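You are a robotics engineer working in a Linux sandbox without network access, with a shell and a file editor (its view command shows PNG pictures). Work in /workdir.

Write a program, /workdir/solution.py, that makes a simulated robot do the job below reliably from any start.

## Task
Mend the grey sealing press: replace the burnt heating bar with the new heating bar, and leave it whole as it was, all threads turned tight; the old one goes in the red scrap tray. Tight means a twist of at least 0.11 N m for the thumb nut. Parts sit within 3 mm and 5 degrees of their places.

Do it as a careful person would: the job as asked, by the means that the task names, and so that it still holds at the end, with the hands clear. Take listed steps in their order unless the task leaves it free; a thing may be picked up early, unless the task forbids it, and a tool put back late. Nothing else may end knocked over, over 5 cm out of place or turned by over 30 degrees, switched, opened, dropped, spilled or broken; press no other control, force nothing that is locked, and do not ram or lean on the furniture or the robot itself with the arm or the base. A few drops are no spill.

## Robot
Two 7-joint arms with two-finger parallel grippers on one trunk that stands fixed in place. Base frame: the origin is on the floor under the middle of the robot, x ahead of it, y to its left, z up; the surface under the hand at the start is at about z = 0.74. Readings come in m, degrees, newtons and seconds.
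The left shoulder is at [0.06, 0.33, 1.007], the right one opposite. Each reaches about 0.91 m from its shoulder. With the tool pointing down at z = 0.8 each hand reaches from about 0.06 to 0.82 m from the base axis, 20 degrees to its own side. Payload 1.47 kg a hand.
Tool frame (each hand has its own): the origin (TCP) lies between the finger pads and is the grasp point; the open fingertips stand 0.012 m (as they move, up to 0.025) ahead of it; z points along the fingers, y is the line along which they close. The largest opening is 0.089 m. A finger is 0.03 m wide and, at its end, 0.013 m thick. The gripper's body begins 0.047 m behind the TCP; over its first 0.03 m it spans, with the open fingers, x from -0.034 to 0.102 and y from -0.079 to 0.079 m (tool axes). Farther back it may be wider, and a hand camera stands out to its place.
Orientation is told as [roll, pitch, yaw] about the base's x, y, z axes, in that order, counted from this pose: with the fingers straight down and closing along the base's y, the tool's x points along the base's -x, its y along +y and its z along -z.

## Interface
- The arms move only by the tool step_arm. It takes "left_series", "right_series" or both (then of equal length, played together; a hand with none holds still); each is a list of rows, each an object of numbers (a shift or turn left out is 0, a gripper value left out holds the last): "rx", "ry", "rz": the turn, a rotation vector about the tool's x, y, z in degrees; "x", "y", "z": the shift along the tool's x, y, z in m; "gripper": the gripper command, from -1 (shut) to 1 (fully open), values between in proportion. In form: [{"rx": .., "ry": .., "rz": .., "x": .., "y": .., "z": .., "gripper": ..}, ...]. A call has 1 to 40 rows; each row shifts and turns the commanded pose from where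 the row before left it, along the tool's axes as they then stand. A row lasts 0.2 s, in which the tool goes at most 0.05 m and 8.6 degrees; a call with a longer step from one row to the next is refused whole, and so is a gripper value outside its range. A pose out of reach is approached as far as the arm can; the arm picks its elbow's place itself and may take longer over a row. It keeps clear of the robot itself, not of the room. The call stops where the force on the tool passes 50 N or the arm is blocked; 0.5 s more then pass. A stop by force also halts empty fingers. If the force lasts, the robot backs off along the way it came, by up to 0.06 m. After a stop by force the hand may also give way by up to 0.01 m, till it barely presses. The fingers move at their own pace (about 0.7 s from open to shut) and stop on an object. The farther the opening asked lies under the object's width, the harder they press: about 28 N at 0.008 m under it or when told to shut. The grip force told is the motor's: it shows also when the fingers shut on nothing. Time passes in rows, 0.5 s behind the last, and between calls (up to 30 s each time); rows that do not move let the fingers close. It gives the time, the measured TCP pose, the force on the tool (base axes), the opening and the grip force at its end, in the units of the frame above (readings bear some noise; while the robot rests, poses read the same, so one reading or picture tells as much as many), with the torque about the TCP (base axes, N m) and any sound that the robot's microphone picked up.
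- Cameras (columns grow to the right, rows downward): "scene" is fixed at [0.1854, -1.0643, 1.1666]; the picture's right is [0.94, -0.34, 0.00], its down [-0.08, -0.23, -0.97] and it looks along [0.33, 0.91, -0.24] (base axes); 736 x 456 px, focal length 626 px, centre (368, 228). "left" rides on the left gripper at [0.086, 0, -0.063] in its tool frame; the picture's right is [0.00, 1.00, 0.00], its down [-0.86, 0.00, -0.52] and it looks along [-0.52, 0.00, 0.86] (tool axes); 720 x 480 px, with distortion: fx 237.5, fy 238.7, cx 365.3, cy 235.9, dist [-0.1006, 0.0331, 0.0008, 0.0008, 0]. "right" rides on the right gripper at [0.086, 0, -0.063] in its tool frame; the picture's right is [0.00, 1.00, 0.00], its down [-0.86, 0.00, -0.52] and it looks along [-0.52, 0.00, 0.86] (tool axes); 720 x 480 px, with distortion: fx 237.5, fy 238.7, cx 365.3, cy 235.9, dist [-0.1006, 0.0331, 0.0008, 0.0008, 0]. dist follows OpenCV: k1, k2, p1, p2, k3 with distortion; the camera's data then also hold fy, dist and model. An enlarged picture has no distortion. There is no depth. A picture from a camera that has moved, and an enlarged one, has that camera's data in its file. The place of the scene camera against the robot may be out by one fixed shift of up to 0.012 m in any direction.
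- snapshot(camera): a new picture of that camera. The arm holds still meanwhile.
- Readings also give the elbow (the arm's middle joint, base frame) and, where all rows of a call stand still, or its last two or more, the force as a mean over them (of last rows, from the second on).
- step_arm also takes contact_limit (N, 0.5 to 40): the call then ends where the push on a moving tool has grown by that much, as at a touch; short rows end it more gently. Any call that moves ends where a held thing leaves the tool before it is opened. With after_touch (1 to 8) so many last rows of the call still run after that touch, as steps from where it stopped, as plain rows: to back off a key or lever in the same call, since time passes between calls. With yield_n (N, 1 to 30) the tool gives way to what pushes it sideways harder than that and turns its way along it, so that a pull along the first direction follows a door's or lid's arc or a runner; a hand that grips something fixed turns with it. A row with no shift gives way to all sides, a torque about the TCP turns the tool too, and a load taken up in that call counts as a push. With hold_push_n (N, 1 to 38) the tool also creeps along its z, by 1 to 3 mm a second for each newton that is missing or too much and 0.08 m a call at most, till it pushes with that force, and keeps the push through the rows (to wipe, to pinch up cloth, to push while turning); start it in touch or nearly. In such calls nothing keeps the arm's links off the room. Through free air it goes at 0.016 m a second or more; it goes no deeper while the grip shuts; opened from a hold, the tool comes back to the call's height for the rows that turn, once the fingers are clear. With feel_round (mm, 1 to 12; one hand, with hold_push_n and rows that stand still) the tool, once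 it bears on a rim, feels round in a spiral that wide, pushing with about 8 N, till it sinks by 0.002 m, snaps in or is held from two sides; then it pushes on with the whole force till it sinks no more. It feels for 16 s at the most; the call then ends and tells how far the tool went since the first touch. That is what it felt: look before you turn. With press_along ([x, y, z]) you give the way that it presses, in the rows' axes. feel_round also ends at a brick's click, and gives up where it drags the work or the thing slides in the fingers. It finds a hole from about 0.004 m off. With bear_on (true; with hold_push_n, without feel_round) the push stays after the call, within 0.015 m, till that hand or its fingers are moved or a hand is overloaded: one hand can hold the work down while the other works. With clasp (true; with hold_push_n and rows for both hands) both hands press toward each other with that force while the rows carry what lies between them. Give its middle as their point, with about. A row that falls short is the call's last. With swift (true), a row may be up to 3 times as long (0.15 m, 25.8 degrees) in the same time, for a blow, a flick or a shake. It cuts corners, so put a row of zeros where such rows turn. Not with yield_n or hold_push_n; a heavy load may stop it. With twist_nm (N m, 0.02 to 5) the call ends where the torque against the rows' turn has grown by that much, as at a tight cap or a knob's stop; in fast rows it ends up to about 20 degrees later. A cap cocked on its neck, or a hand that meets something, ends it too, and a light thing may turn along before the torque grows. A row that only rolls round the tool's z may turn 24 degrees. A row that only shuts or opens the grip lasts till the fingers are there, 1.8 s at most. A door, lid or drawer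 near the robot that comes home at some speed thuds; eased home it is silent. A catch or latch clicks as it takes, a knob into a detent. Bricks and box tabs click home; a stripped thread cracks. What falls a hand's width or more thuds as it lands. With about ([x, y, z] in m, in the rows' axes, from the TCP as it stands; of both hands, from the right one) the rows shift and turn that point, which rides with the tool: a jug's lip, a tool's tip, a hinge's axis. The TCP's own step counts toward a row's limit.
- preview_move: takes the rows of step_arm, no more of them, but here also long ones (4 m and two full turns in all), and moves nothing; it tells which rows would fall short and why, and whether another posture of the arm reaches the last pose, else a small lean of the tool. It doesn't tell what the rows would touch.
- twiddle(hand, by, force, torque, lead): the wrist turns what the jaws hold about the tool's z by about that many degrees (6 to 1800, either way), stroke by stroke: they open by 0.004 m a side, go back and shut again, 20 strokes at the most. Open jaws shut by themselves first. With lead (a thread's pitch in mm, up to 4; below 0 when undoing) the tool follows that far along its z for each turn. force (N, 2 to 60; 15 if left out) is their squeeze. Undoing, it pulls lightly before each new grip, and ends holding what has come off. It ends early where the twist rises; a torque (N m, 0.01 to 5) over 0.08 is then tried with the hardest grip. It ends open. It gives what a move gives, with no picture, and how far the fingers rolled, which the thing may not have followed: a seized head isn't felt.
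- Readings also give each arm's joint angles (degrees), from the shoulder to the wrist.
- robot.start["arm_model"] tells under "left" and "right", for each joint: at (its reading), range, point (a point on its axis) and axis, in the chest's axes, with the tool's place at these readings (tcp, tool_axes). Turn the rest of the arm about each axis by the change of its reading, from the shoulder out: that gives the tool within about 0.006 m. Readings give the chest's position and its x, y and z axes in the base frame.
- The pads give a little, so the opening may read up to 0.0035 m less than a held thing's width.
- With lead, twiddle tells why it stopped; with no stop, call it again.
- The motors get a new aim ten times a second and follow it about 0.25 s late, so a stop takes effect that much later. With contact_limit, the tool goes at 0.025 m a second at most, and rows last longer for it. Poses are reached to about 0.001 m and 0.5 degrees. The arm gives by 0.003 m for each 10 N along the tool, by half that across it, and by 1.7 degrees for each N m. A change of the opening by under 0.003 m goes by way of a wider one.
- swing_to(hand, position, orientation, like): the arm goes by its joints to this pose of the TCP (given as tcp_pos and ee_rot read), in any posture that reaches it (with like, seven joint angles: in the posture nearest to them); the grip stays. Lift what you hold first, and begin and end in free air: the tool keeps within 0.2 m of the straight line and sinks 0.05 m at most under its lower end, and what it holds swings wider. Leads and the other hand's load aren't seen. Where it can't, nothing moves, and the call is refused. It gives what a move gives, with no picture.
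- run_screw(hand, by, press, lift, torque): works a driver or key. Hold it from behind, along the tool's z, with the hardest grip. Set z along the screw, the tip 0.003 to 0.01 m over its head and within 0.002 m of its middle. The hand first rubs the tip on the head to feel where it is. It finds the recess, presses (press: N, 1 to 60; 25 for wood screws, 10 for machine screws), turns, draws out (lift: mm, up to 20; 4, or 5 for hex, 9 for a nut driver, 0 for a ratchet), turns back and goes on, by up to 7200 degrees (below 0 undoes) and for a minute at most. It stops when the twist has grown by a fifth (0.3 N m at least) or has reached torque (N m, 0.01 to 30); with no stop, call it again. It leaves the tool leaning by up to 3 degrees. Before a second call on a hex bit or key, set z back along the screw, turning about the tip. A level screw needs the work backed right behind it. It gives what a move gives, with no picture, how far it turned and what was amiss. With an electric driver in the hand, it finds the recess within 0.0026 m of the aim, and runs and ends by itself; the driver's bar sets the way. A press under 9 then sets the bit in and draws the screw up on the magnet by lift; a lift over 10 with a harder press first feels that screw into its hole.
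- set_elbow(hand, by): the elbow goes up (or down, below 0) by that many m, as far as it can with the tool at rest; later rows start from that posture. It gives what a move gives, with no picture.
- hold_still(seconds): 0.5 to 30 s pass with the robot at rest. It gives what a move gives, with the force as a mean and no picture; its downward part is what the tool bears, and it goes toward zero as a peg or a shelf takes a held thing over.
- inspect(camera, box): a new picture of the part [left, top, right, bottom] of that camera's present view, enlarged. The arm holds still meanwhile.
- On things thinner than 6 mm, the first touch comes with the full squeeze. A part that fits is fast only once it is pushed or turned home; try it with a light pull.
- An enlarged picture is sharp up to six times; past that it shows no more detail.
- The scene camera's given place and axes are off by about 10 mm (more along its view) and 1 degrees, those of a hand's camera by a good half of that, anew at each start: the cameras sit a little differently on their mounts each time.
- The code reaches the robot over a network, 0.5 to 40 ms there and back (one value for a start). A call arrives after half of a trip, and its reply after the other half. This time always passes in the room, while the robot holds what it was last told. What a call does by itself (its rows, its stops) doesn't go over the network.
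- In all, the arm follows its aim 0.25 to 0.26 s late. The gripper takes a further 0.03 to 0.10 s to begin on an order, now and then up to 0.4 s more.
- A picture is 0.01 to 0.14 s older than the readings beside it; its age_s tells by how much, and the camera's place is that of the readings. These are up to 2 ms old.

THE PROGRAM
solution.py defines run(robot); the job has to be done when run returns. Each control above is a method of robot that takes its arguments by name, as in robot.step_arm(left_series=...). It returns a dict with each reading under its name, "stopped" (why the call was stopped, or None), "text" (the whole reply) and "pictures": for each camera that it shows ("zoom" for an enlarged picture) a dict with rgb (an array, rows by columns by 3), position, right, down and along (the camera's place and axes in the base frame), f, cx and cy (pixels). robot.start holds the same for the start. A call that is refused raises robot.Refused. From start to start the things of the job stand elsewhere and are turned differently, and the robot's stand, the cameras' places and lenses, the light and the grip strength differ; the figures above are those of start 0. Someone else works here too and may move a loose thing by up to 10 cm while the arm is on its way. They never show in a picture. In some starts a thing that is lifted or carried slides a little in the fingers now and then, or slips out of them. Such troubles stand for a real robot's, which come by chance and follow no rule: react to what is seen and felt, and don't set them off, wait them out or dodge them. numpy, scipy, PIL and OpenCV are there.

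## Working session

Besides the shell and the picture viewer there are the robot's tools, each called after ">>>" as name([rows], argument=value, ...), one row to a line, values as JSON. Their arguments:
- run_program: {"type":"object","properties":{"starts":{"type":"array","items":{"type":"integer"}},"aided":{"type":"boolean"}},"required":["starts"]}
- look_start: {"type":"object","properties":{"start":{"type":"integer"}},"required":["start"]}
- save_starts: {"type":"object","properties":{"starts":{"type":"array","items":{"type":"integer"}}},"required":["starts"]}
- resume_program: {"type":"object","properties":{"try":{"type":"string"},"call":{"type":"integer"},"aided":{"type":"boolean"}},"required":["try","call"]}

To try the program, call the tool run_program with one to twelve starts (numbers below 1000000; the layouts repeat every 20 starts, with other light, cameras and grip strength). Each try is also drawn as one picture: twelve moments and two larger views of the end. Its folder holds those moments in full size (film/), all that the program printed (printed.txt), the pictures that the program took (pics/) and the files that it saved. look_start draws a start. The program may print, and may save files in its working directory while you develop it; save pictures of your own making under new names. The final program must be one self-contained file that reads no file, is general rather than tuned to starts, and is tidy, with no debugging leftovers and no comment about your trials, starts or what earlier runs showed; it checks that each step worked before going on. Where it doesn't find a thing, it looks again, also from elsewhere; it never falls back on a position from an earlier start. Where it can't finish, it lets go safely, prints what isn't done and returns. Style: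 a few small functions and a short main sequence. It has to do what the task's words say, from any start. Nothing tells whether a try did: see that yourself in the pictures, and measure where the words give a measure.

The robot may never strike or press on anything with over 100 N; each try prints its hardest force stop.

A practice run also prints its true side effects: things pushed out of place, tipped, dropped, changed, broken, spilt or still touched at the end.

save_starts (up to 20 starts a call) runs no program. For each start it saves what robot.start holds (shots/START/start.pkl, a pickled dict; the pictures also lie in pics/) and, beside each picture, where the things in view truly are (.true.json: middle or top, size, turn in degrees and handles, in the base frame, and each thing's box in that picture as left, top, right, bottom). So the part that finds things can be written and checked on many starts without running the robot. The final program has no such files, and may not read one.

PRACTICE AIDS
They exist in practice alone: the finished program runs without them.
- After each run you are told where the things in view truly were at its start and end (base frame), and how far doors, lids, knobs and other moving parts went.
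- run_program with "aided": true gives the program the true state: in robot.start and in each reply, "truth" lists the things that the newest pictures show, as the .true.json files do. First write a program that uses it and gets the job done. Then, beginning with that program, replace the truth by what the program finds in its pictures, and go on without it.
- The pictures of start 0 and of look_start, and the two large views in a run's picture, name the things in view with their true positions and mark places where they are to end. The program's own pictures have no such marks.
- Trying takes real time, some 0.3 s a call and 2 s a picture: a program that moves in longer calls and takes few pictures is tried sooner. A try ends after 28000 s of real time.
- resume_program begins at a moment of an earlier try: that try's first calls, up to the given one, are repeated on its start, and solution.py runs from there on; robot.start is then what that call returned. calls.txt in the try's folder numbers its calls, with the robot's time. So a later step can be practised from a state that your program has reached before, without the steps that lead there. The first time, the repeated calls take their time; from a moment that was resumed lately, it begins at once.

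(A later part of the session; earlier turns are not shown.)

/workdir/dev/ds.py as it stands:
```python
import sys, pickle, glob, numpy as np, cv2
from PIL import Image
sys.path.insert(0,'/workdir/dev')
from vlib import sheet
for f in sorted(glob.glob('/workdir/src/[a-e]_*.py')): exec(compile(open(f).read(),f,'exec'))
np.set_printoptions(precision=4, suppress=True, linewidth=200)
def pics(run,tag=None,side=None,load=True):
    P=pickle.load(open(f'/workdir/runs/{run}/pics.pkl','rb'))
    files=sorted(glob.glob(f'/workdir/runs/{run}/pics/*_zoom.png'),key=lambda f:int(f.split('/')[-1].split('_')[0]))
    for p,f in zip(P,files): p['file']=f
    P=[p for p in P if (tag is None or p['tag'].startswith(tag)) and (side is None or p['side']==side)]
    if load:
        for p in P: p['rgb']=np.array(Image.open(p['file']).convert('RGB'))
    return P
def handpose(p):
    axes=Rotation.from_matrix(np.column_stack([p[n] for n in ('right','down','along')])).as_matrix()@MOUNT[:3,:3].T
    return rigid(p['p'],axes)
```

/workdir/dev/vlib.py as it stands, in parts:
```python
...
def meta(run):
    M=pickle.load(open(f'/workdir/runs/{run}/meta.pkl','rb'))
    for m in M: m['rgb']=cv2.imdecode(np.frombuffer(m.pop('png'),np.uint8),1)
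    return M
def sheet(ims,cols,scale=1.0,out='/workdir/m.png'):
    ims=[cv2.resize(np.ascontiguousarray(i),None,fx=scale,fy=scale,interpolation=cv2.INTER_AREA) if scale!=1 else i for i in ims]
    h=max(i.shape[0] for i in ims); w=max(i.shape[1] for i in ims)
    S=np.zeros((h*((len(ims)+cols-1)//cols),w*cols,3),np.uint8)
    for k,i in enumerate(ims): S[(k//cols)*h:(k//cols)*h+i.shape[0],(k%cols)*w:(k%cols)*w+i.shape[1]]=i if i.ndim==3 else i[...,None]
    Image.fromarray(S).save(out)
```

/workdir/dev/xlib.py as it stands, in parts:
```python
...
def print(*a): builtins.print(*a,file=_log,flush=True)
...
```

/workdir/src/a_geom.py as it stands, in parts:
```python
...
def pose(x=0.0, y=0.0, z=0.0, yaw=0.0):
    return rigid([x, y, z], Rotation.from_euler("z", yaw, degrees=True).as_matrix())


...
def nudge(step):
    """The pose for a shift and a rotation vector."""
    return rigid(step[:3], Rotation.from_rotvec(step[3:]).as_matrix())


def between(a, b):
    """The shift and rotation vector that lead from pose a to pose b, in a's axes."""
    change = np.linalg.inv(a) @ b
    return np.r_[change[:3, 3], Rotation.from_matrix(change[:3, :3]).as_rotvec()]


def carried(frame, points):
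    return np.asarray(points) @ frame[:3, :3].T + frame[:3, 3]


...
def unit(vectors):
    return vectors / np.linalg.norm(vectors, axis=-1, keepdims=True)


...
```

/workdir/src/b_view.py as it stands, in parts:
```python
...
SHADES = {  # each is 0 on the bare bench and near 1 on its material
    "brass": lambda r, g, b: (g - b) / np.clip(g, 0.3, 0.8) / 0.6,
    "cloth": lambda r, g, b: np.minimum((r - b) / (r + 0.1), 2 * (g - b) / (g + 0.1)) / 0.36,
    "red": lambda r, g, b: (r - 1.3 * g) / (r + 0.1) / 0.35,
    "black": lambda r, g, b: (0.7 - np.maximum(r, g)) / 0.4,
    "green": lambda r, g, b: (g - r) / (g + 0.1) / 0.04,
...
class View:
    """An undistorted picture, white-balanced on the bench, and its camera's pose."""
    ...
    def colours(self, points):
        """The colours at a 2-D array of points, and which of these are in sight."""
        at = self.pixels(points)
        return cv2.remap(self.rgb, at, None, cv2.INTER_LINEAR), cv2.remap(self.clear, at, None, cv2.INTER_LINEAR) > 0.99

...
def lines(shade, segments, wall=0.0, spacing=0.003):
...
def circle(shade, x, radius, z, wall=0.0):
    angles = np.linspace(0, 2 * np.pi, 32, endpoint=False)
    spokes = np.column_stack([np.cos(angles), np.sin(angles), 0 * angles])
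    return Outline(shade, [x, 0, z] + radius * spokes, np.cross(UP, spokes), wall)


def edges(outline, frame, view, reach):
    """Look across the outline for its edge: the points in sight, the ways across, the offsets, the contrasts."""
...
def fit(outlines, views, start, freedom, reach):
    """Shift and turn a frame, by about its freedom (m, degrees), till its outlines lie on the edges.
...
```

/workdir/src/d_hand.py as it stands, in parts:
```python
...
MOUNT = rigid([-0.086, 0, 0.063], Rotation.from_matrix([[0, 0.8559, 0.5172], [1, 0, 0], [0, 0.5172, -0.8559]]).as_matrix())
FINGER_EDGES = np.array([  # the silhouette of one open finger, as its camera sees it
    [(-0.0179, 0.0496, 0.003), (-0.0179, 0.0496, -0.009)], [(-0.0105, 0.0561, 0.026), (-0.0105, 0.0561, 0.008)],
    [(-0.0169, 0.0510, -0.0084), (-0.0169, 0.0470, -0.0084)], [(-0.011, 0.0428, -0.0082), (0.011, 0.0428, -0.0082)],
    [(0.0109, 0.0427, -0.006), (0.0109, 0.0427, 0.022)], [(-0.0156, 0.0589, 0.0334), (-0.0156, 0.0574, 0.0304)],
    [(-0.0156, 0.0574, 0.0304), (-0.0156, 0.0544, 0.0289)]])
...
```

View /workdir/m.png

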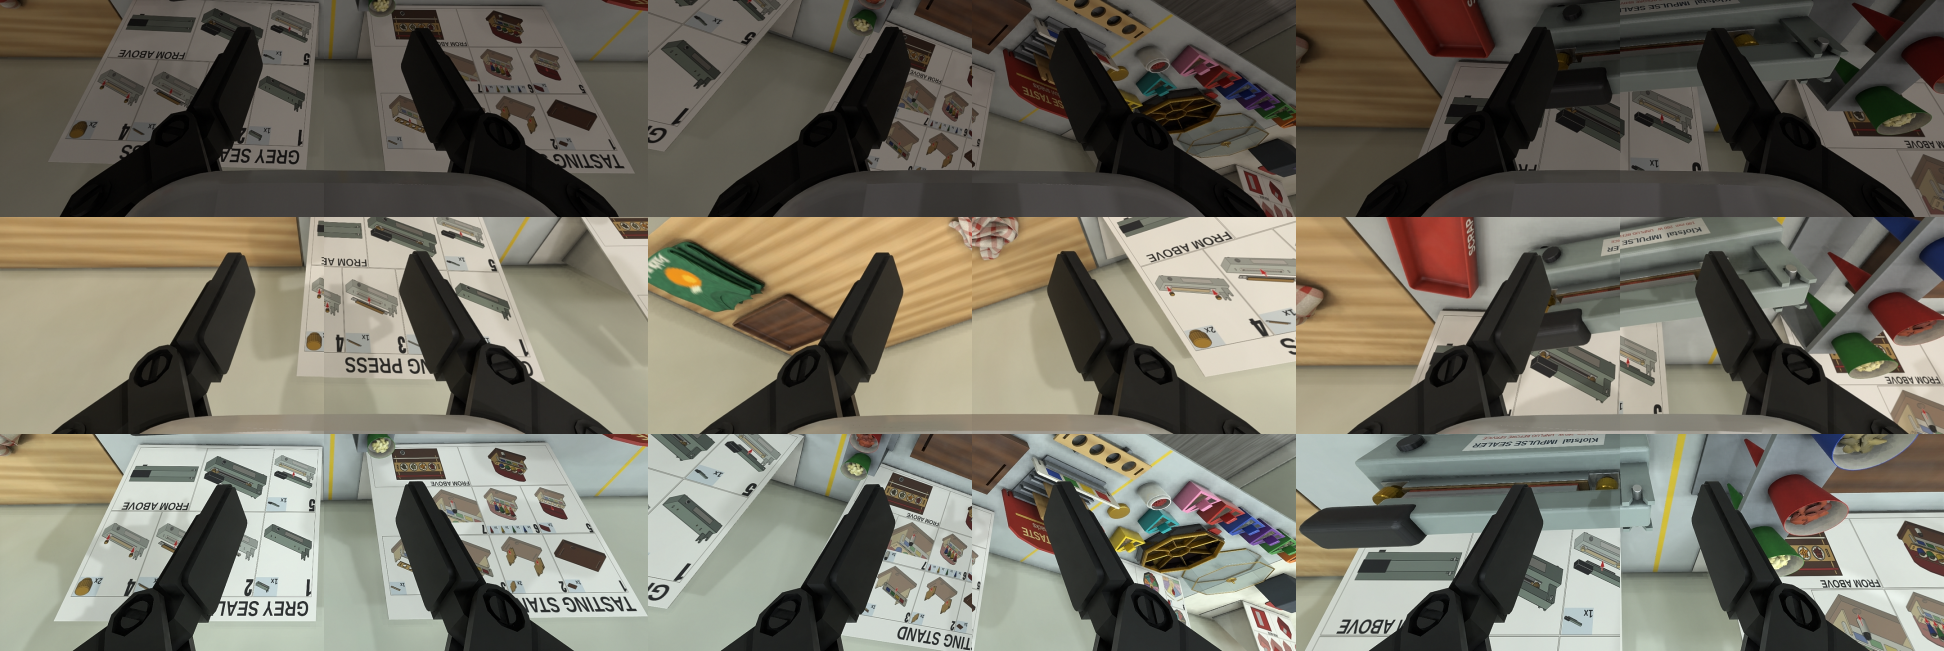

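```bash
cd /workdir/dev && cat > c1.py <<'EOF'
from ds import *
from scipy.optimize import least_squares
SHADES['finger']=lambda r,g,b:(0.62-np.maximum(r,g))/0.4
def tint_of(rgb):
    px=rgb.reshape(-1,3).astype(float); m=(px.max(1)<1.25*px.min(1))&(px.min(1)>0.6*np.median(px))
    return np.median(px[m],axis=0)
def fingers(E=FINGER_EDGES): return lines('finger',list(E)+list(E[:,::-1]*[1,-1,1]),spacing=1e-5)
def calib(P,tint,o):
    V=[View(p,MOUNT,tint) for p in P]
    T,sh=fit([o],V,np.eye(4),[0.01]*3+[2]*3,0.012); T,sh=fit([o],V,T,[0.01]*3+[2]*3,0.001)
    return np.linalg.inv(T)@MOUNT,sh
def eyerays(run,side,mount,tint):
    out=[]
    for p in pics(run,'eye',side):
        bar=[t for t in p['truth'] if t['name']=='new heating bar']
        if not bar: continue
        bar=bar[0]; e=int(p['tag'][3:]); B=pose(*bar['centre'][:2],0.761,bar['yaw'])@pose(0.082*e)
        H=handpose(p); v=View(p,H@mount,tint)
        F,sh=fit([circle('brass',0,0.005,0)],[v],B,[0.01,0.01,1e-6,1e-3,1e-3,1e-3],0.004)
        F,sh=fit([circle('brass',0,0.005,0)],[v],F,[0.01,0.01,1e-6,1e-3,1e-3,1e-3],0.001)
        if sh>0.8: d=carried(np.linalg.inv(v.camera),F[:3,3]); out.append((H,e,d/d[2]))
    return out
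def eres(E,mount):
    T=np.array([e[0] for e in E])@mount; s=np.array([e[1] for e in E]); d=np.einsum('nij,nj->ni',T[:,:3,:3],np.array([e[2] for e in E]))
    P=(T[:,:3,3]+d*((0.761-T[:,2,3])/d[:,2])[:,None])[:,:2]; a,b=P[s<0].mean(0),P[s>0].mean(0)
    return np.r_[(P[s<0]-a).ravel(),(P[s>0]-b).ravel(),(np.linalg.norm(a-b)-0.164)*3]*1000
if __name__=='__main__':
  D={}
  for s in range(12):
    for side in ('left','right'):
        run=f'015_start{s}'; tint=tint_of(pics(run,'survey',side)[0]['rgb']); P=pics(run,'fing',side); o=fingers()
        M=[calib(P[i:i+2],tint,o) for i in range(0,len(P),2)]+[calib(P,tint,o)]
        E=eyerays(run,side,M[-1][0],tint); c=between(MOUNT,M[-1][0])
        line=f'{s} {side[0]} {tint} {(c[:3]*1000).round(1)} {np.degrees(c[3:]).round(2)} n={len(E)} '
        if len(E)>=5:
            x=least_squares(lambda x:np.r_[eres(E,M[-1][0]@nudge(x)),x*10],np.zeros(6),x_scale=0.001).x
            line+=' '.join('%.2f/%.2f'%(sh,eres(E,m)[:-1].std()) for m,sh in M)+' len %.2f | BA %.2f '%(eres(E,M[-1][0])[-1]/3,eres(E,M[-1][0]@nudge(x))[:-1].std())+f'{(x[:3]*1000).round(1)} {np.degrees(x[3:]).round(2)}'
        print(line); D[s,side]=(tint,M[-1][0],E)
  pickle.dump(D,open('c1.pkl','wb'))
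EOF
time python c1.py
```

```text
0 l [82. 81. 76.] [-4.3 -1.1 -5.3] [-0.05  0.11 -0.36] n=8 0.96/0.67 0.90/0.48 0.87/0.46 0.91/0.50 len -0.30 | BA 0.11 [ 0.6 -0.3 -0.6] [-0.   -0.25 -0.08]
0 r [169. 174. 167.] [-3.4 -1.6 -6.6] [ 0.42 -0.22  0.36] n=8 0.96/0.33 0.96/0.53 0.84/0.41 0.92/0.39 len -0.36 | BA 0.12 [-2.  -1.2 -0.5] [-0.39  0.57 -0.03]
1 l [181. 182. 173.] [2.2 0.2 1.7] [-0.02 -0.09  0.36] n=8 0.96/0.45 0.95/0.27 0.94/0.23 0.95/0.18 len -0.09 | BA 0.13 [ 1.3 -0.8 -0.3] [-0.22 -0.3  -0.17]
1 r [168. 168. 158.] [ 0.1 -3.1 -1.6] [ 0.31 -0.45  0.54] n=8 0.97/0.47 0.96/0.34 0.87/0.55 0.93/0.43 len -0.18 | BA 0.13 [ 0.4 -1.2 -0.5] [-0.25 -0.15  0.56]
2 l [164. 155. 147.] [ 5.3  1.1 -2.5] [-0.24  0.7  -0.46] n=8 0.97/0.11 0.97/0.13 0.96/0.27 0.96/0.13 len -0.35 | BA 0.06 [-0.1 -0.3 -0.6] [-0.08  0.02 -0.02]
2 r [168. 166. 162.] [1.8 3.8 6.9] [-0.04 -0.17 -0.33] n=0 
3 l [169. 163. 152.] [ 1.  -0.4  3.4] [-0.01 -0.35  0.83] n=8 0.95/0.23 0.94/0.22 0.96/0.36 0.95/0.16 len -0.06 | BA 0.05 [ 0.7 -0.8 -0.2] [-0.19 -0.19 -0.12]
3 r [186. 180. 172.] [-2.   7.  -0.3] [ 0.56 -0.25  0.07] n=8 0.96/0.40 0.96/0.49 0.95/0.53 0.96/0.40 len -0.30 | BA 0.07 [-0.4 -0.6 -0.5] [-0.22  0.17  0.2 ]
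4 l [166. 180. 176.] [ 2.3 -8.   1. ] [0.59 0.06 0.79] n=8 0.97/0.26 0.95/0.46 0.96/1.30 0.94/0.48 len 0.07 | BA 0.12 [-0.1 -0.7 -0.2] [-0.02  0.03 -0.21]
4 r [162. 168. 163.] [ 2.9  1.1 16.1] [0.65 0.42 0.13] n=8 0.97/0.43 0.97/0.43 0.94/0.31 0.96/0.28 len 0.17 | BA 0.06 [-0.2 -0.6  0.2] [-0.19  0.14 -0.09]
5 l [195. 197. 186.] [ 0.8  0.9 -5.5] [-0.27  0.76 -0.23] n=8 0.97/0.29 0.93/0.61 0.96/0.28 0.96/0.26 len -0.33 | BA 0.06 [-0.  -0.2 -0.6] [-0.01  0.02 -0.14]
5 r [160. 157. 145.] [ 4.4 -5.8  6.3] [0.58 0.54 0.47] n=0 
6 l [188. 188. 168.] [ 4.2 -3.6  3.7] [ 0.61  0.31 -0.54] n=8 0.96/0.25 0.96/0.26 0.96/0.19 0.96/0.22 len 0.05 | BA 0.11 [-0.7 -0.4 -0.1] [-0.04  0.16  0.11]
6 r [169. 164. 148.] [-1.   0.2 -3.7] [0.17 0.   0.38] n=0 
7 l [153. 163. 160.] [-0.1  1.5  5. ] [ 0.36  0.44 -0.04] n=8 0.96/0.63 0.94/0.49 0.95/0.21 0.95/0.43 len -0.14 | BA 0.09 [ 0.1 -0.9 -0.2] [-0.31 -0.14  0.  ]
7 r [194. 189. 178.] [ 1.2 -0.1 -1. ] [-0.14  0.56  0.24] n=8 0.96/0.29 0.96/0.47 0.95/0.30 0.96/0.35 len -0.16 | BA 0.10 [ 0.  -0.  -0.2] [-0.05  0.08  0.08]
8 l [154. 149. 135.] [-3.3 -2.3 -6.9] [-0.15  0.93  0.27] n=8 0.97/0.49 0.96/0.44 0.95/0.46 0.96/0.45 len -0.34 | BA 0.03 [ 1.1 -0.9 -0.7] [-0.17 -0.35 -0.14]
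8 r [149. 147. 134.] [ 0.3  0.9 10.2] [-0.02  0.64  0.1 ] n=0 
9 l [186. 184. 173.] [1.9 1.1 2.4] [ 0.21  0.53 -0.31] n=8 0.97/0.19 0.92/0.23 0.96/0.14 0.95/0.17 len -0.08 | BA 0.04 [ 1.1 -1.  -0.2] [-0.26 -0.24 -0.24]
9 r [193. 184. 171.] [-2.   7.1  4.3] [ 0.3  -0.78  0.12] n=0 
10 l [197. 201. 203.] [-4.6 -2.3  3.1] [0.06 0.31 0.  ] n=8 0.96/0.34 0.96/0.49 0.96/0.46 0.96/0.43 len 0.10 | BA 0.08 [-0.1 -0.7 -0.1] [-0.1  -0.02 -0.26]
10 r [157. 168. 174.] [ 1.1 -3.5 -4. ] [ 0.55 -0.34  0.41] n=8 0.95/0.22 0.96/0.31 0.94/0.33 0.95/0.27 len -0.21 | BA 0.08 [-0.6 -0.6 -0.3] [-0.17  0.27 -0.14]
11 l [191. 190. 179.] [-1.4 -1.3 -8. ] [-0.21  0.27 -0.35] n=8 0.96/0.39 0.93/0.61 0.94/0.44 0.95/0.41 len -0.45 | BA 0.04 [ 0.  -0.4 -0.8] [-0.08 -0.11 -0.1 ]
11 r [207. 205. 196.] [-4.9 -5.2 -1.1] [ 0.23  0.6  -0.63] n=8 0.96/0.19 0.96/0.16 0.93/0.31 0.95/0.16 len -0.23 | BA 0.05 [-0.7 -1.  -0.5] [-0.24  0.14  0.13]
real	0m42.001s
user	0m40.375s
sys	0m0.399s
```

```bash
cd /workdir/dev && cat > c2.py <<'EOF'
from c1 import *
D=pickle.load(open('c1.pkl','rb')); B={}
for k,(tint,M,E) in D.items():
    if len(E)>=5:
        x=least_squares(lambda x:np.r_[eres(E,M@nudge(x)),x*300],np.zeros(6),x_scale=0.001).x; B[k]=M@nudge(x)
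pickle.dump(B,open('c2.pkl','wb'))
ims=[]
for X in (-0.02,-0.014):
    ys=np.arange(0.02,0.10,0.0001); zs=np.arange(-0.02,0.07,0.0001); Z,Y=np.meshgrid(zs,ys,indexing='ij'); acc=0;n=0
    for k in B:
        for i,p in enumerate(pics(f'015_start{k[0]}','fing',k[1])):
            v=View(p,B[k],D[k][0]); c,seen=v.colours(np.stack([X+0*Y,Y*(1 if i%2 else -1),Z],-1)); acc=acc+np.clip(c[...,1],0,0.6)*seen; n=n+seen
    im=(acc/np.maximum(n,1)/0.6)**0.7*255; im=np.dstack([im]*3).astype(np.uint8); im[::100]=(255,0,0); im[:,::100]=(255,0,0); ims.append(im)
sheet(ims,2)
EOF
python c2.py
```

```text
(no output)
```

View /workdir/m.png

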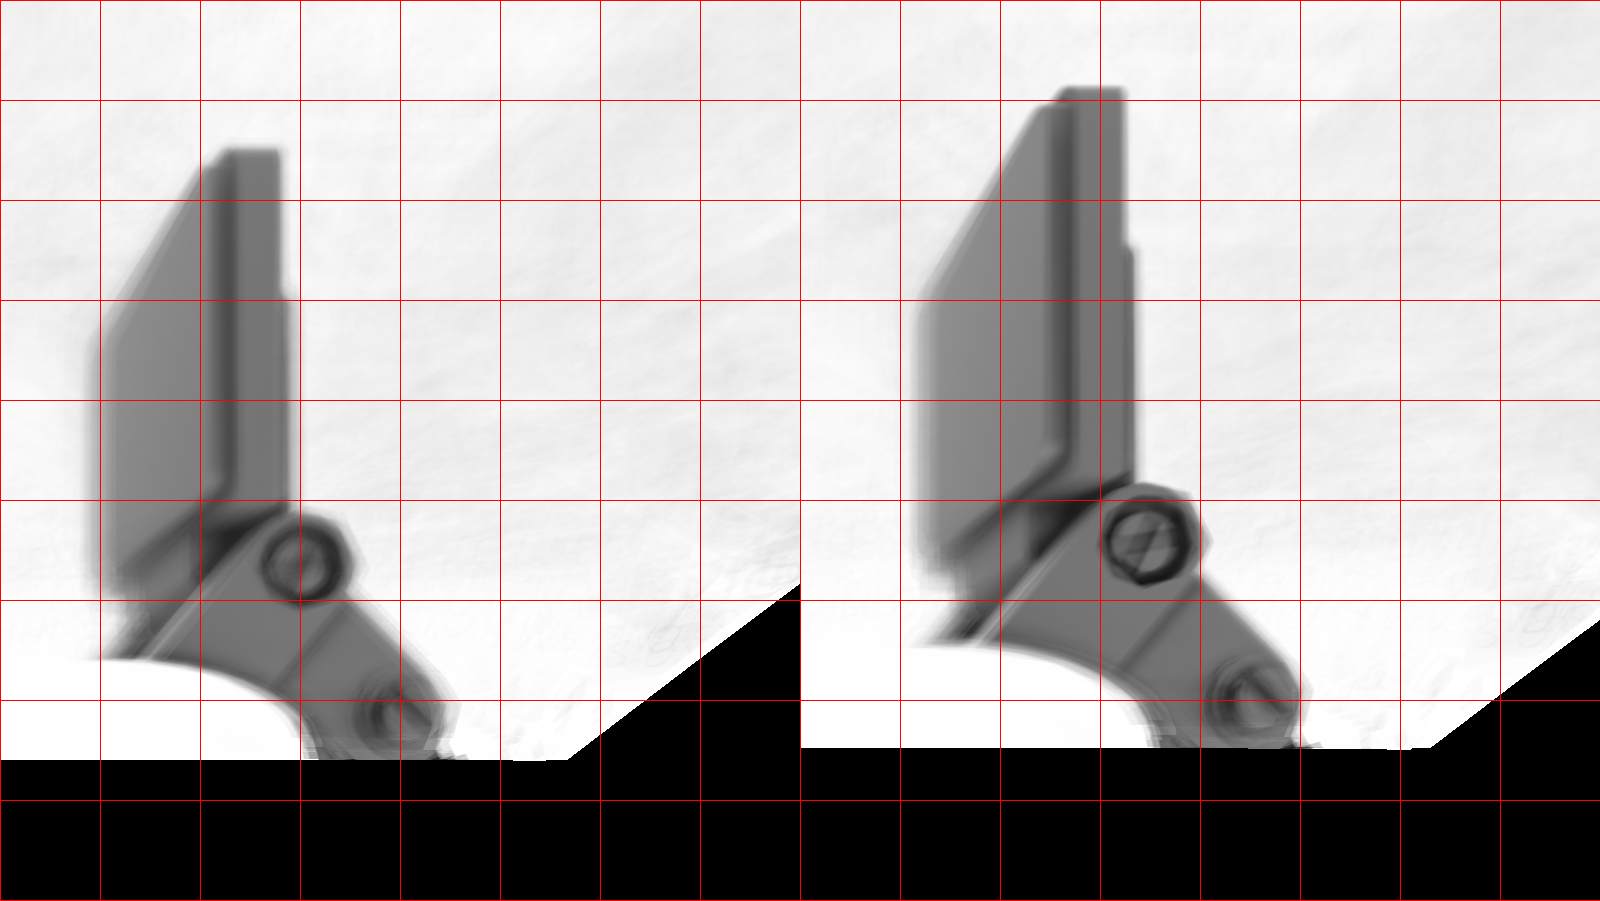

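```bash
cd /workdir/dev && cat > c3.py <<'EOF'
from c1 import *
from scipy.sparse import lil_matrix
D=pickle.load(open('c1.pkl','rb')); B=pickle.load(open('c2.pkl','rb')); keys=list(B)
E0=np.array([[(-0.0145,0.0523,0.0025),(-0.0145,0.0523,-0.009)],[(-0.0145,0.0533,0.026),(-0.0145,0.0533,0.008)],[(-0.0145,0.0512,-0.0107),(-0.0145,0.0470,-0.0107)],
 [(-0.011,0.0443,-0.0107),(0.011,0.0443,-0.0107)],[(0.0143,0.0443,-0.006),(0.0143,0.0443,0.022)],[(-0.014,0.0675,0.0452),(-0.014,0.0608,0.0385)]])
try: rays=pickle.load(open('c3.pkl','rb'))
except:
  rays={}; o=fingers(E0)
  for k in keys:
    P=pics(f'015_start{k[0]}','fing',k[1]); V=[View(p,B[k],D[k][0]) for p in P]; T,sh=fit([o],V,np.eye(4),[0.01]*3+[2]*3,0.002); R=[]
    for v in V:
        Pt,A,off,con=edges(o,T,v,0.001); W=carried(T,o.points); idx=np.array([np.argmin(np.linalg.norm(W-p,axis=1)) for p in Pt],int)
        ok=con>0.2; d=carried(np.linalg.inv(v.camera),Pt+A*off[:,None])[ok]; R.append((idx[ok],d/d[:,2:]))
    rays[k]=(np.concatenate([r[0] for r in R]),np.concatenate([r[1] for r in R]))
  pickle.dump(rays,open('c3.pkl','wb'))
def rf(o,k,M):
    idx,d=rays[k]; d=d@M[:3,:3].T; m=unit(np.cross(d,o.tangents[idx])); r=np.sum(m*(o.points[idx]-M[:3,3]),1)*1000
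    g=idx//8; return np.array([np.median(r[g==i]) if (g==i).sum()>3 else 0 for i in range(36)]) if k!='x' else r
n=E0.size
def res(x,we=1):
    o=fingers(E0+x[:n].reshape(E0.shape))
    return np.concatenate([np.r_[rf(o,k,B[k]@nudge(x[n+6*i:n+6*i+6]))/0.04,we*eres(D[k][2],B[k]@nudge(x[n+6*i:n+6*i+6]))/0.1] for i,k in enumerate(keys)]+[x[:n]/0.001])
S=lil_matrix((len(res(np.zeros(n+6*len(keys)))),n+6*len(keys))); S[:,:n]=1; r=0
for i,k in enumerate(keys): m=36+2*len(D[k][2])+1; S[r:r+m,n+6*i:n+6*i+6]=1; r+=m
x=least_squares(res,np.zeros(n+6*len(keys)),loss='soft_l1',jac_sparsity=S,x_scale=0.001,max_nfev=25,diff_step=None).x
E1=E0+x[:n].reshape(E0.shape); print(E1.round(5).tolist()); o=fingers(E1); pickle.dump(E1,open('c3e.pkl','wb'))
for i,k in enumerate(keys):
    M=B[k]@nudge(x[n+6*i:n+6*i+6]); P=pics(f'015_start{k[0]}','fing',k[1]); R=[calib(Q,D[k][0],o) for Q in (P[:2],P[2:4],P[:4])]
    print(k,'joint fing %.3f eye %.2f |'%(rf(o,k,M).std(),eres(D[k][2],M)[:-1].std()),' '.join('%.2f/%.2f/%.2f'%(sh,eres(D[k][2],m)[:-1].std(),eres(D[k][2],m)[-1]/3) for m,sh in R))
EOF
time python c3.py
```

```text
[[[-0.01641, 0.05111, 0.00245], [-0.01596, 0.05136, -0.00905]], [[-0.00883, 0.05782, 0.02606], [-0.00815, 0.0582, 0.00806]], [[-0.01563, 0.05118, -0.01012], [-0.01557, 0.04699, -0.01018]], [[-0.01099, 0.04456, -0.0109], [0.01099, 0.04432, -0.01043]], [[0.01386, 0.04434, -0.006], [0.01385, 0.04433, 0.022]], [[-0.0089, 0.07098, 0.04174], [-0.00904, 0.06412, 0.03511]]]
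(0, 'left') joint fing 0.053 eye 0.12 | 0.97/0.22/-0.04 0.98/0.13/-0.01 0.97/0.16/-0.03
(0, 'right') joint fing 0.035 eye 0.14 | 0.99/0.48/-0.09 0.99/0.40/-0.11 0.99/0.43/-0.10
(1, 'left') joint fing 0.047 eye 0.14 | 0.99/0.40/0.03 0.97/0.13/0.04 0.98/0.27/0.02
(1, 'right') joint fing 0.025 eye 0.16 | 0.99/0.21/0.02 0.99/0.27/-0.03 0.99/0.24/-0.01
(2, 'left') joint fing 0.043 eye 0.07 | 0.99/0.11/-0.08 0.99/0.13/-0.11 0.99/0.16/-0.10
(3, 'left') joint fing 0.029 eye 0.05 | 0.99/0.28/0.02 0.96/0.17/0.07 0.97/0.25/0.03
(3, 'right') joint fing 0.027 eye 0.08 | 0.98/0.24/-0.05 0.99/0.14/-0.06 0.98/0.14/-0.06
(4, 'left') joint fing 0.044 eye 0.12 | 1.00/0.19/0.13 0.98/0.12/0.17 0.99/0.14/0.15
(4, 'right') joint fing 0.041 eye 0.06 | 1.00/0.54/0.00 1.00/0.34/-0.04 1.00/0.43/-0.02
(5, 'left') joint fing 0.050 eye 0.07 | 0.99/0.14/-0.00 0.94/0.22/-0.03 0.96/0.11/-0.03
(6, 'left') joint fing 0.025 eye 0.13 | 0.98/0.14/0.11 0.99/0.13/0.12 0.99/0.14/0.12
(7, 'left') joint fing 0.061 eye 0.09 | 0.99/0.68/-0.12 0.97/0.46/-0.10 0.98/0.56/-0.11
(7, 'right') joint fing 0.026 eye 0.11 | 0.99/0.23/0.03 0.99/0.26/0.02 0.99/0.25/0.02
(8, 'left') joint fing 0.033 eye 0.06 | 0.99/0.07/-0.02 0.98/0.07/0.01 0.99/0.07/-0.01
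(9, 'left') joint fing 0.033 eye 0.07 | 0.98/0.14/0.06 0.99/0.11/0.06 0.98/0.12/0.06
(10, 'left') joint fing 0.059 eye 0.08 | 0.99/0.08/0.19 0.98/0.13/0.18 0.98/0.10/0.19
(10, 'right') joint fing 0.026 eye 0.09 | 0.99/0.32/0.04 0.99/0.39/0.01 0.99/0.34/0.03
(11, 'left') joint fing 0.061 eye 0.05 | 0.99/0.29/-0.09 0.95/0.31/-0.06 0.97/0.12/-0.09
(11, 'right') joint fing 0.031 eye 0.06 | 0.99/0.39/-0.10 0.99/0.25/-0.08 0.99/0.30/-0.09
real	1m22.779s
user	1m22.004s
sys	0m0.381s
```

```bash
cd /workdir/dev && ls ../runs/010_start3/pics | grep png | tr '\n' ' '; python -c "
from vlib import *
fs=sorted(glob.glob('../runs/010_start3/pics/*_zoom.png'))
ims=[]
for f in fs:
    im=np.array(Image.open(f).convert('RGB')); im=cv2.resize(im,(372,248)); cv2.putText(im,f.split('/')[-1][:3],(5,20),0,0.7,(255,255,0),2); ims.append(im)
print(len(ims)); sheet(ims[:30],5)
"
```

```text
154_right.png 155_zoom.png 156_zoom.png 161_right.png 162_zoom.png 163_zoom.png 164_zoom.png 168_right.png 169_zoom.png 170_zoom.png 171_zoom.png 177_right.png 179_right.png 180_zoom.png 181_zoom.png 182_zoom.png 188_right.png 189_zoom.png 190_zoom.png 194_right.png 200_right.png 202_right.png 203_zoom.png 204_zoom.png 207_zoom.png 208_zoom.png 17
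```

View /workdir/m.png

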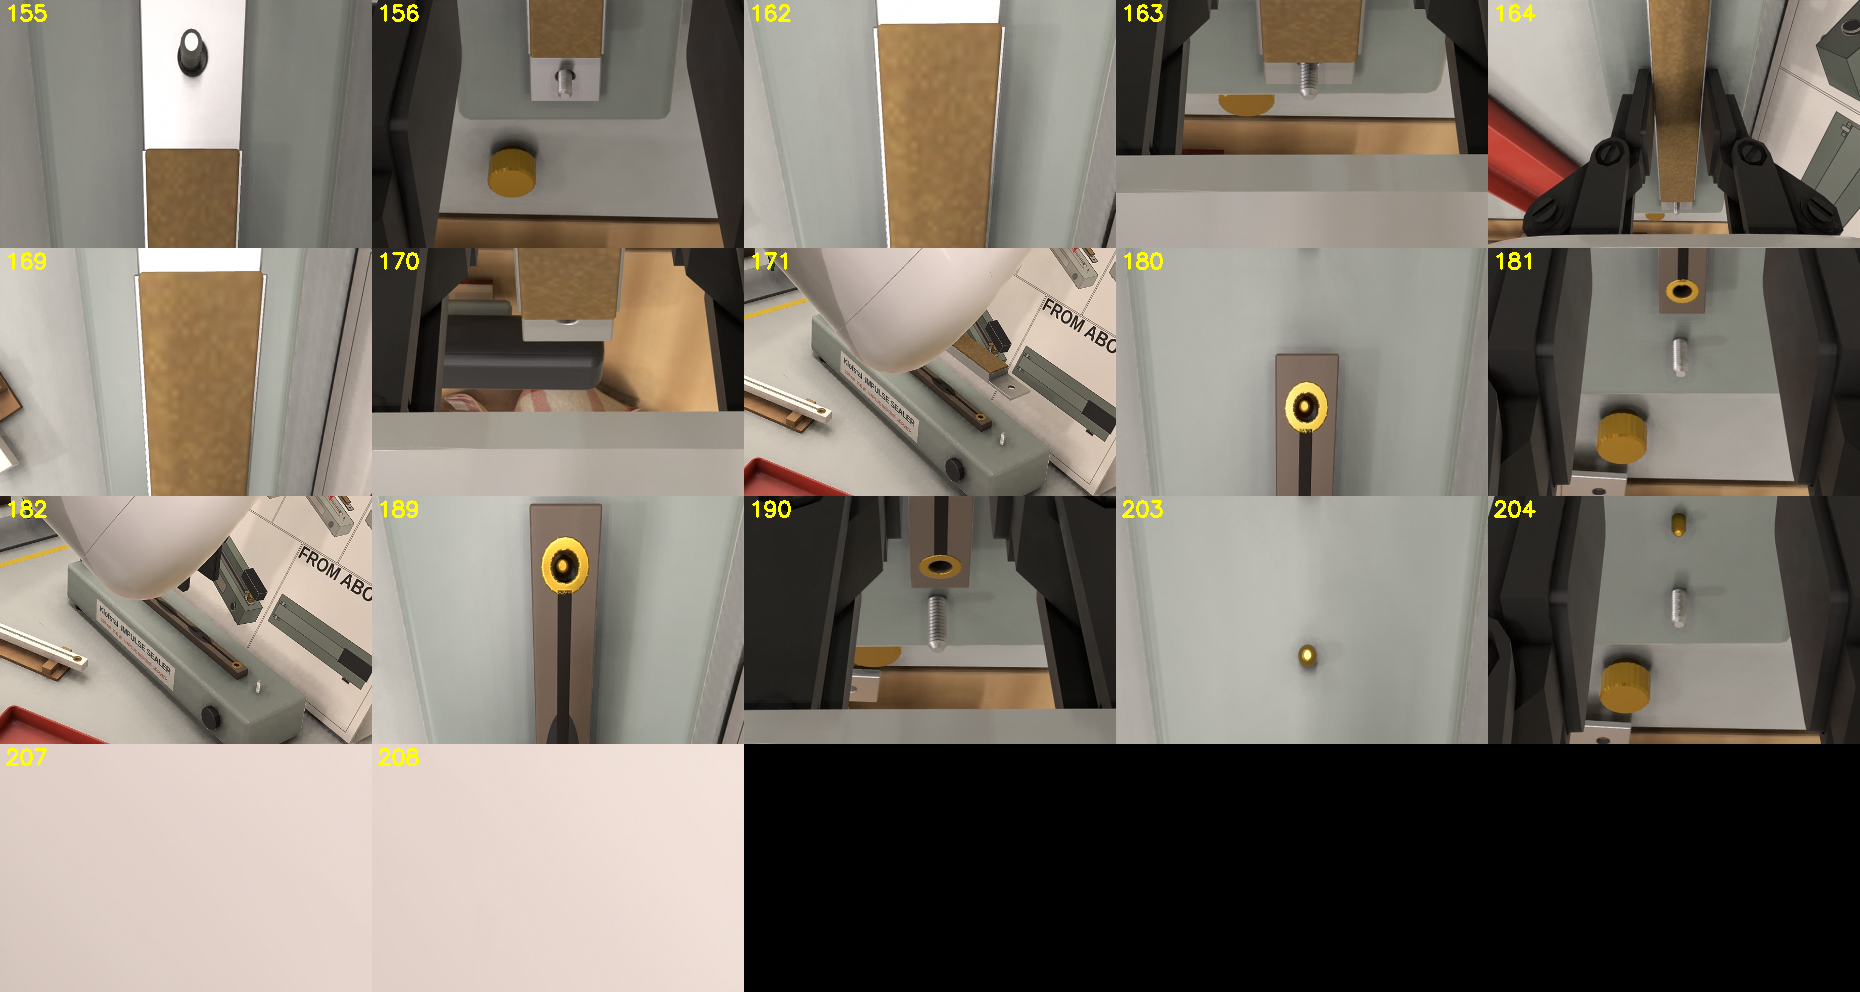

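```bash
cd /workdir/dev && cat > c4.py <<'EOF'
from c1 import *
E1=pickle.load(open('c3e.pkl','rb')); C={}
for s in range(12):
    for side in ('left','right'):
        run=f'015_start{s}'; tint=tint_of(pics(run,'survey',side)[0]['rgb']); C[s,side]=(calib(pics(run,'fing',side)[:4],tint,fingers(E1))[0],tint)
pickle.dump(C,open('c4.pkl','wb'))
EOF
python c4.py; cat > c5.py <<'EOF'
from c1 import *
C=pickle.load(open('c4.pkl','rb'))
def sv(s,side,tag='survey'):
    p=pics(f'015_start{s}',tag,side)[0]; return View(p,handpose(p)@C[s,side][0],C[s,side][1]),p['truth']
if __name__=='__main__':
  X,Y=np.meshgrid(np.arange(0.85,0.25,-0.002),np.arange(0.45,-0.6,-0.002),indexing='ij'); G=np.stack([X,Y,0*X+0.74],-1); ims=[]
  for s in range(12):
    (a,sa),(b,sb)=[sv(s,side,'full')[0].colours(G) for side in ('left','right')]
    im=np.where((Y>0)[...,None],a,b); im=np.clip(im*170,0,255).astype(np.uint8); ims.append(im)
  sheet(ims,3,1.2)
EOF
python c5.py
```

```text
(no output)
```

View /workdir/m.png

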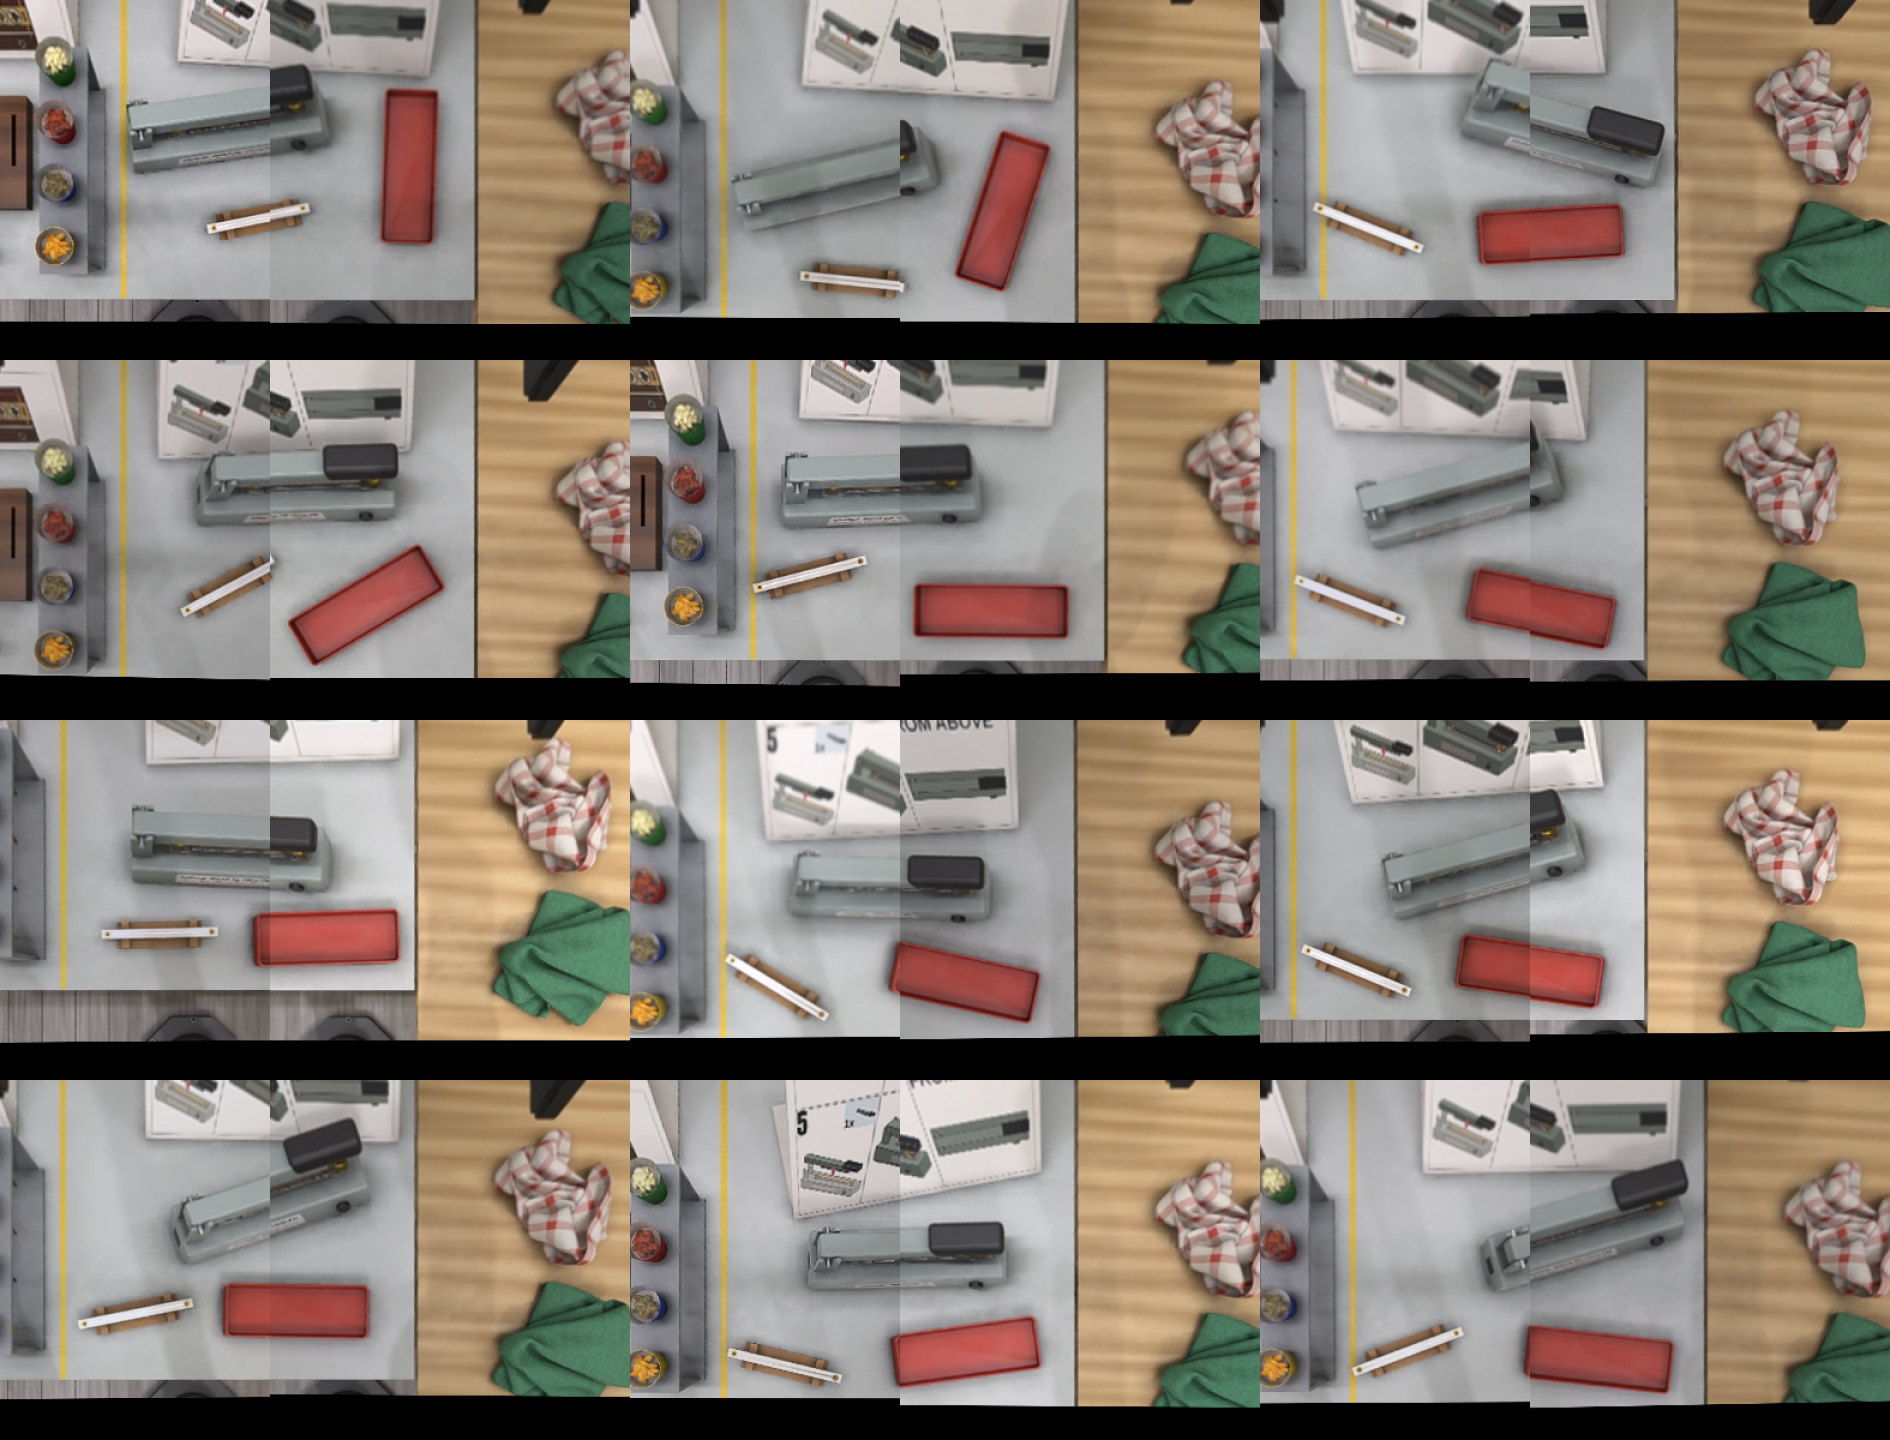

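```bash
cd /workdir/dev && cat > c6.py <<'EOF'
from ds import *
from vlib import meta
cal=pickle.load(open('cal6.pkl','rb')); ims=[]
for run in ('011_start1','011_start20'):
    M=meta(run); cov=[t for t in M[0]['truth']+M[1]['truth'] if t['name']=='cloth cover'][0]; Pz=pose(*cov['centre'][:2],0,cov['yaw'])
    for i,z in ((50,0.849),(51,0.849),(50,0.825)):
        m=M[i]; H=handpose(m); v=View(m,H@MOUNT@nudge(cal[run,m['side']]),np.full(3,200.))
        Y,X=np.meshgrid(np.arange(0.04,-0.04,-0.0002),np.arange(0.02,0.18,0.0002),indexing='ij')
        im=np.clip(v.colours(carried(Pz,np.stack([X,Y,0*X+z],-1)))[0]**0.7*255,0,255).astype(np.uint8); im[::50]=(255,0,0); im[:,::50]=(255,0,0); ims.append(im)
        print(run,i,m['tag'],carried(np.linalg.inv(Pz),v.eye))
sheet([ims[i] for i in (0,3,1,4,2,5)],2)
EOF
python c6.py
```

```text
011_start1 50 armhover [-0.0105  0.0002  1.015 ]
011_start1 51 handle [-0.0105  0.0002  1.015 ]
011_start1 50 armhover [-0.0105  0.0002  1.015 ]
011_start20 50 armhover [-0.0105  0.0024  1.0137]
011_start20 51 handle [-0.0105  0.0024  1.0137]
011_start20 50 armhover [-0.0105  0.0024  1.0137]
```

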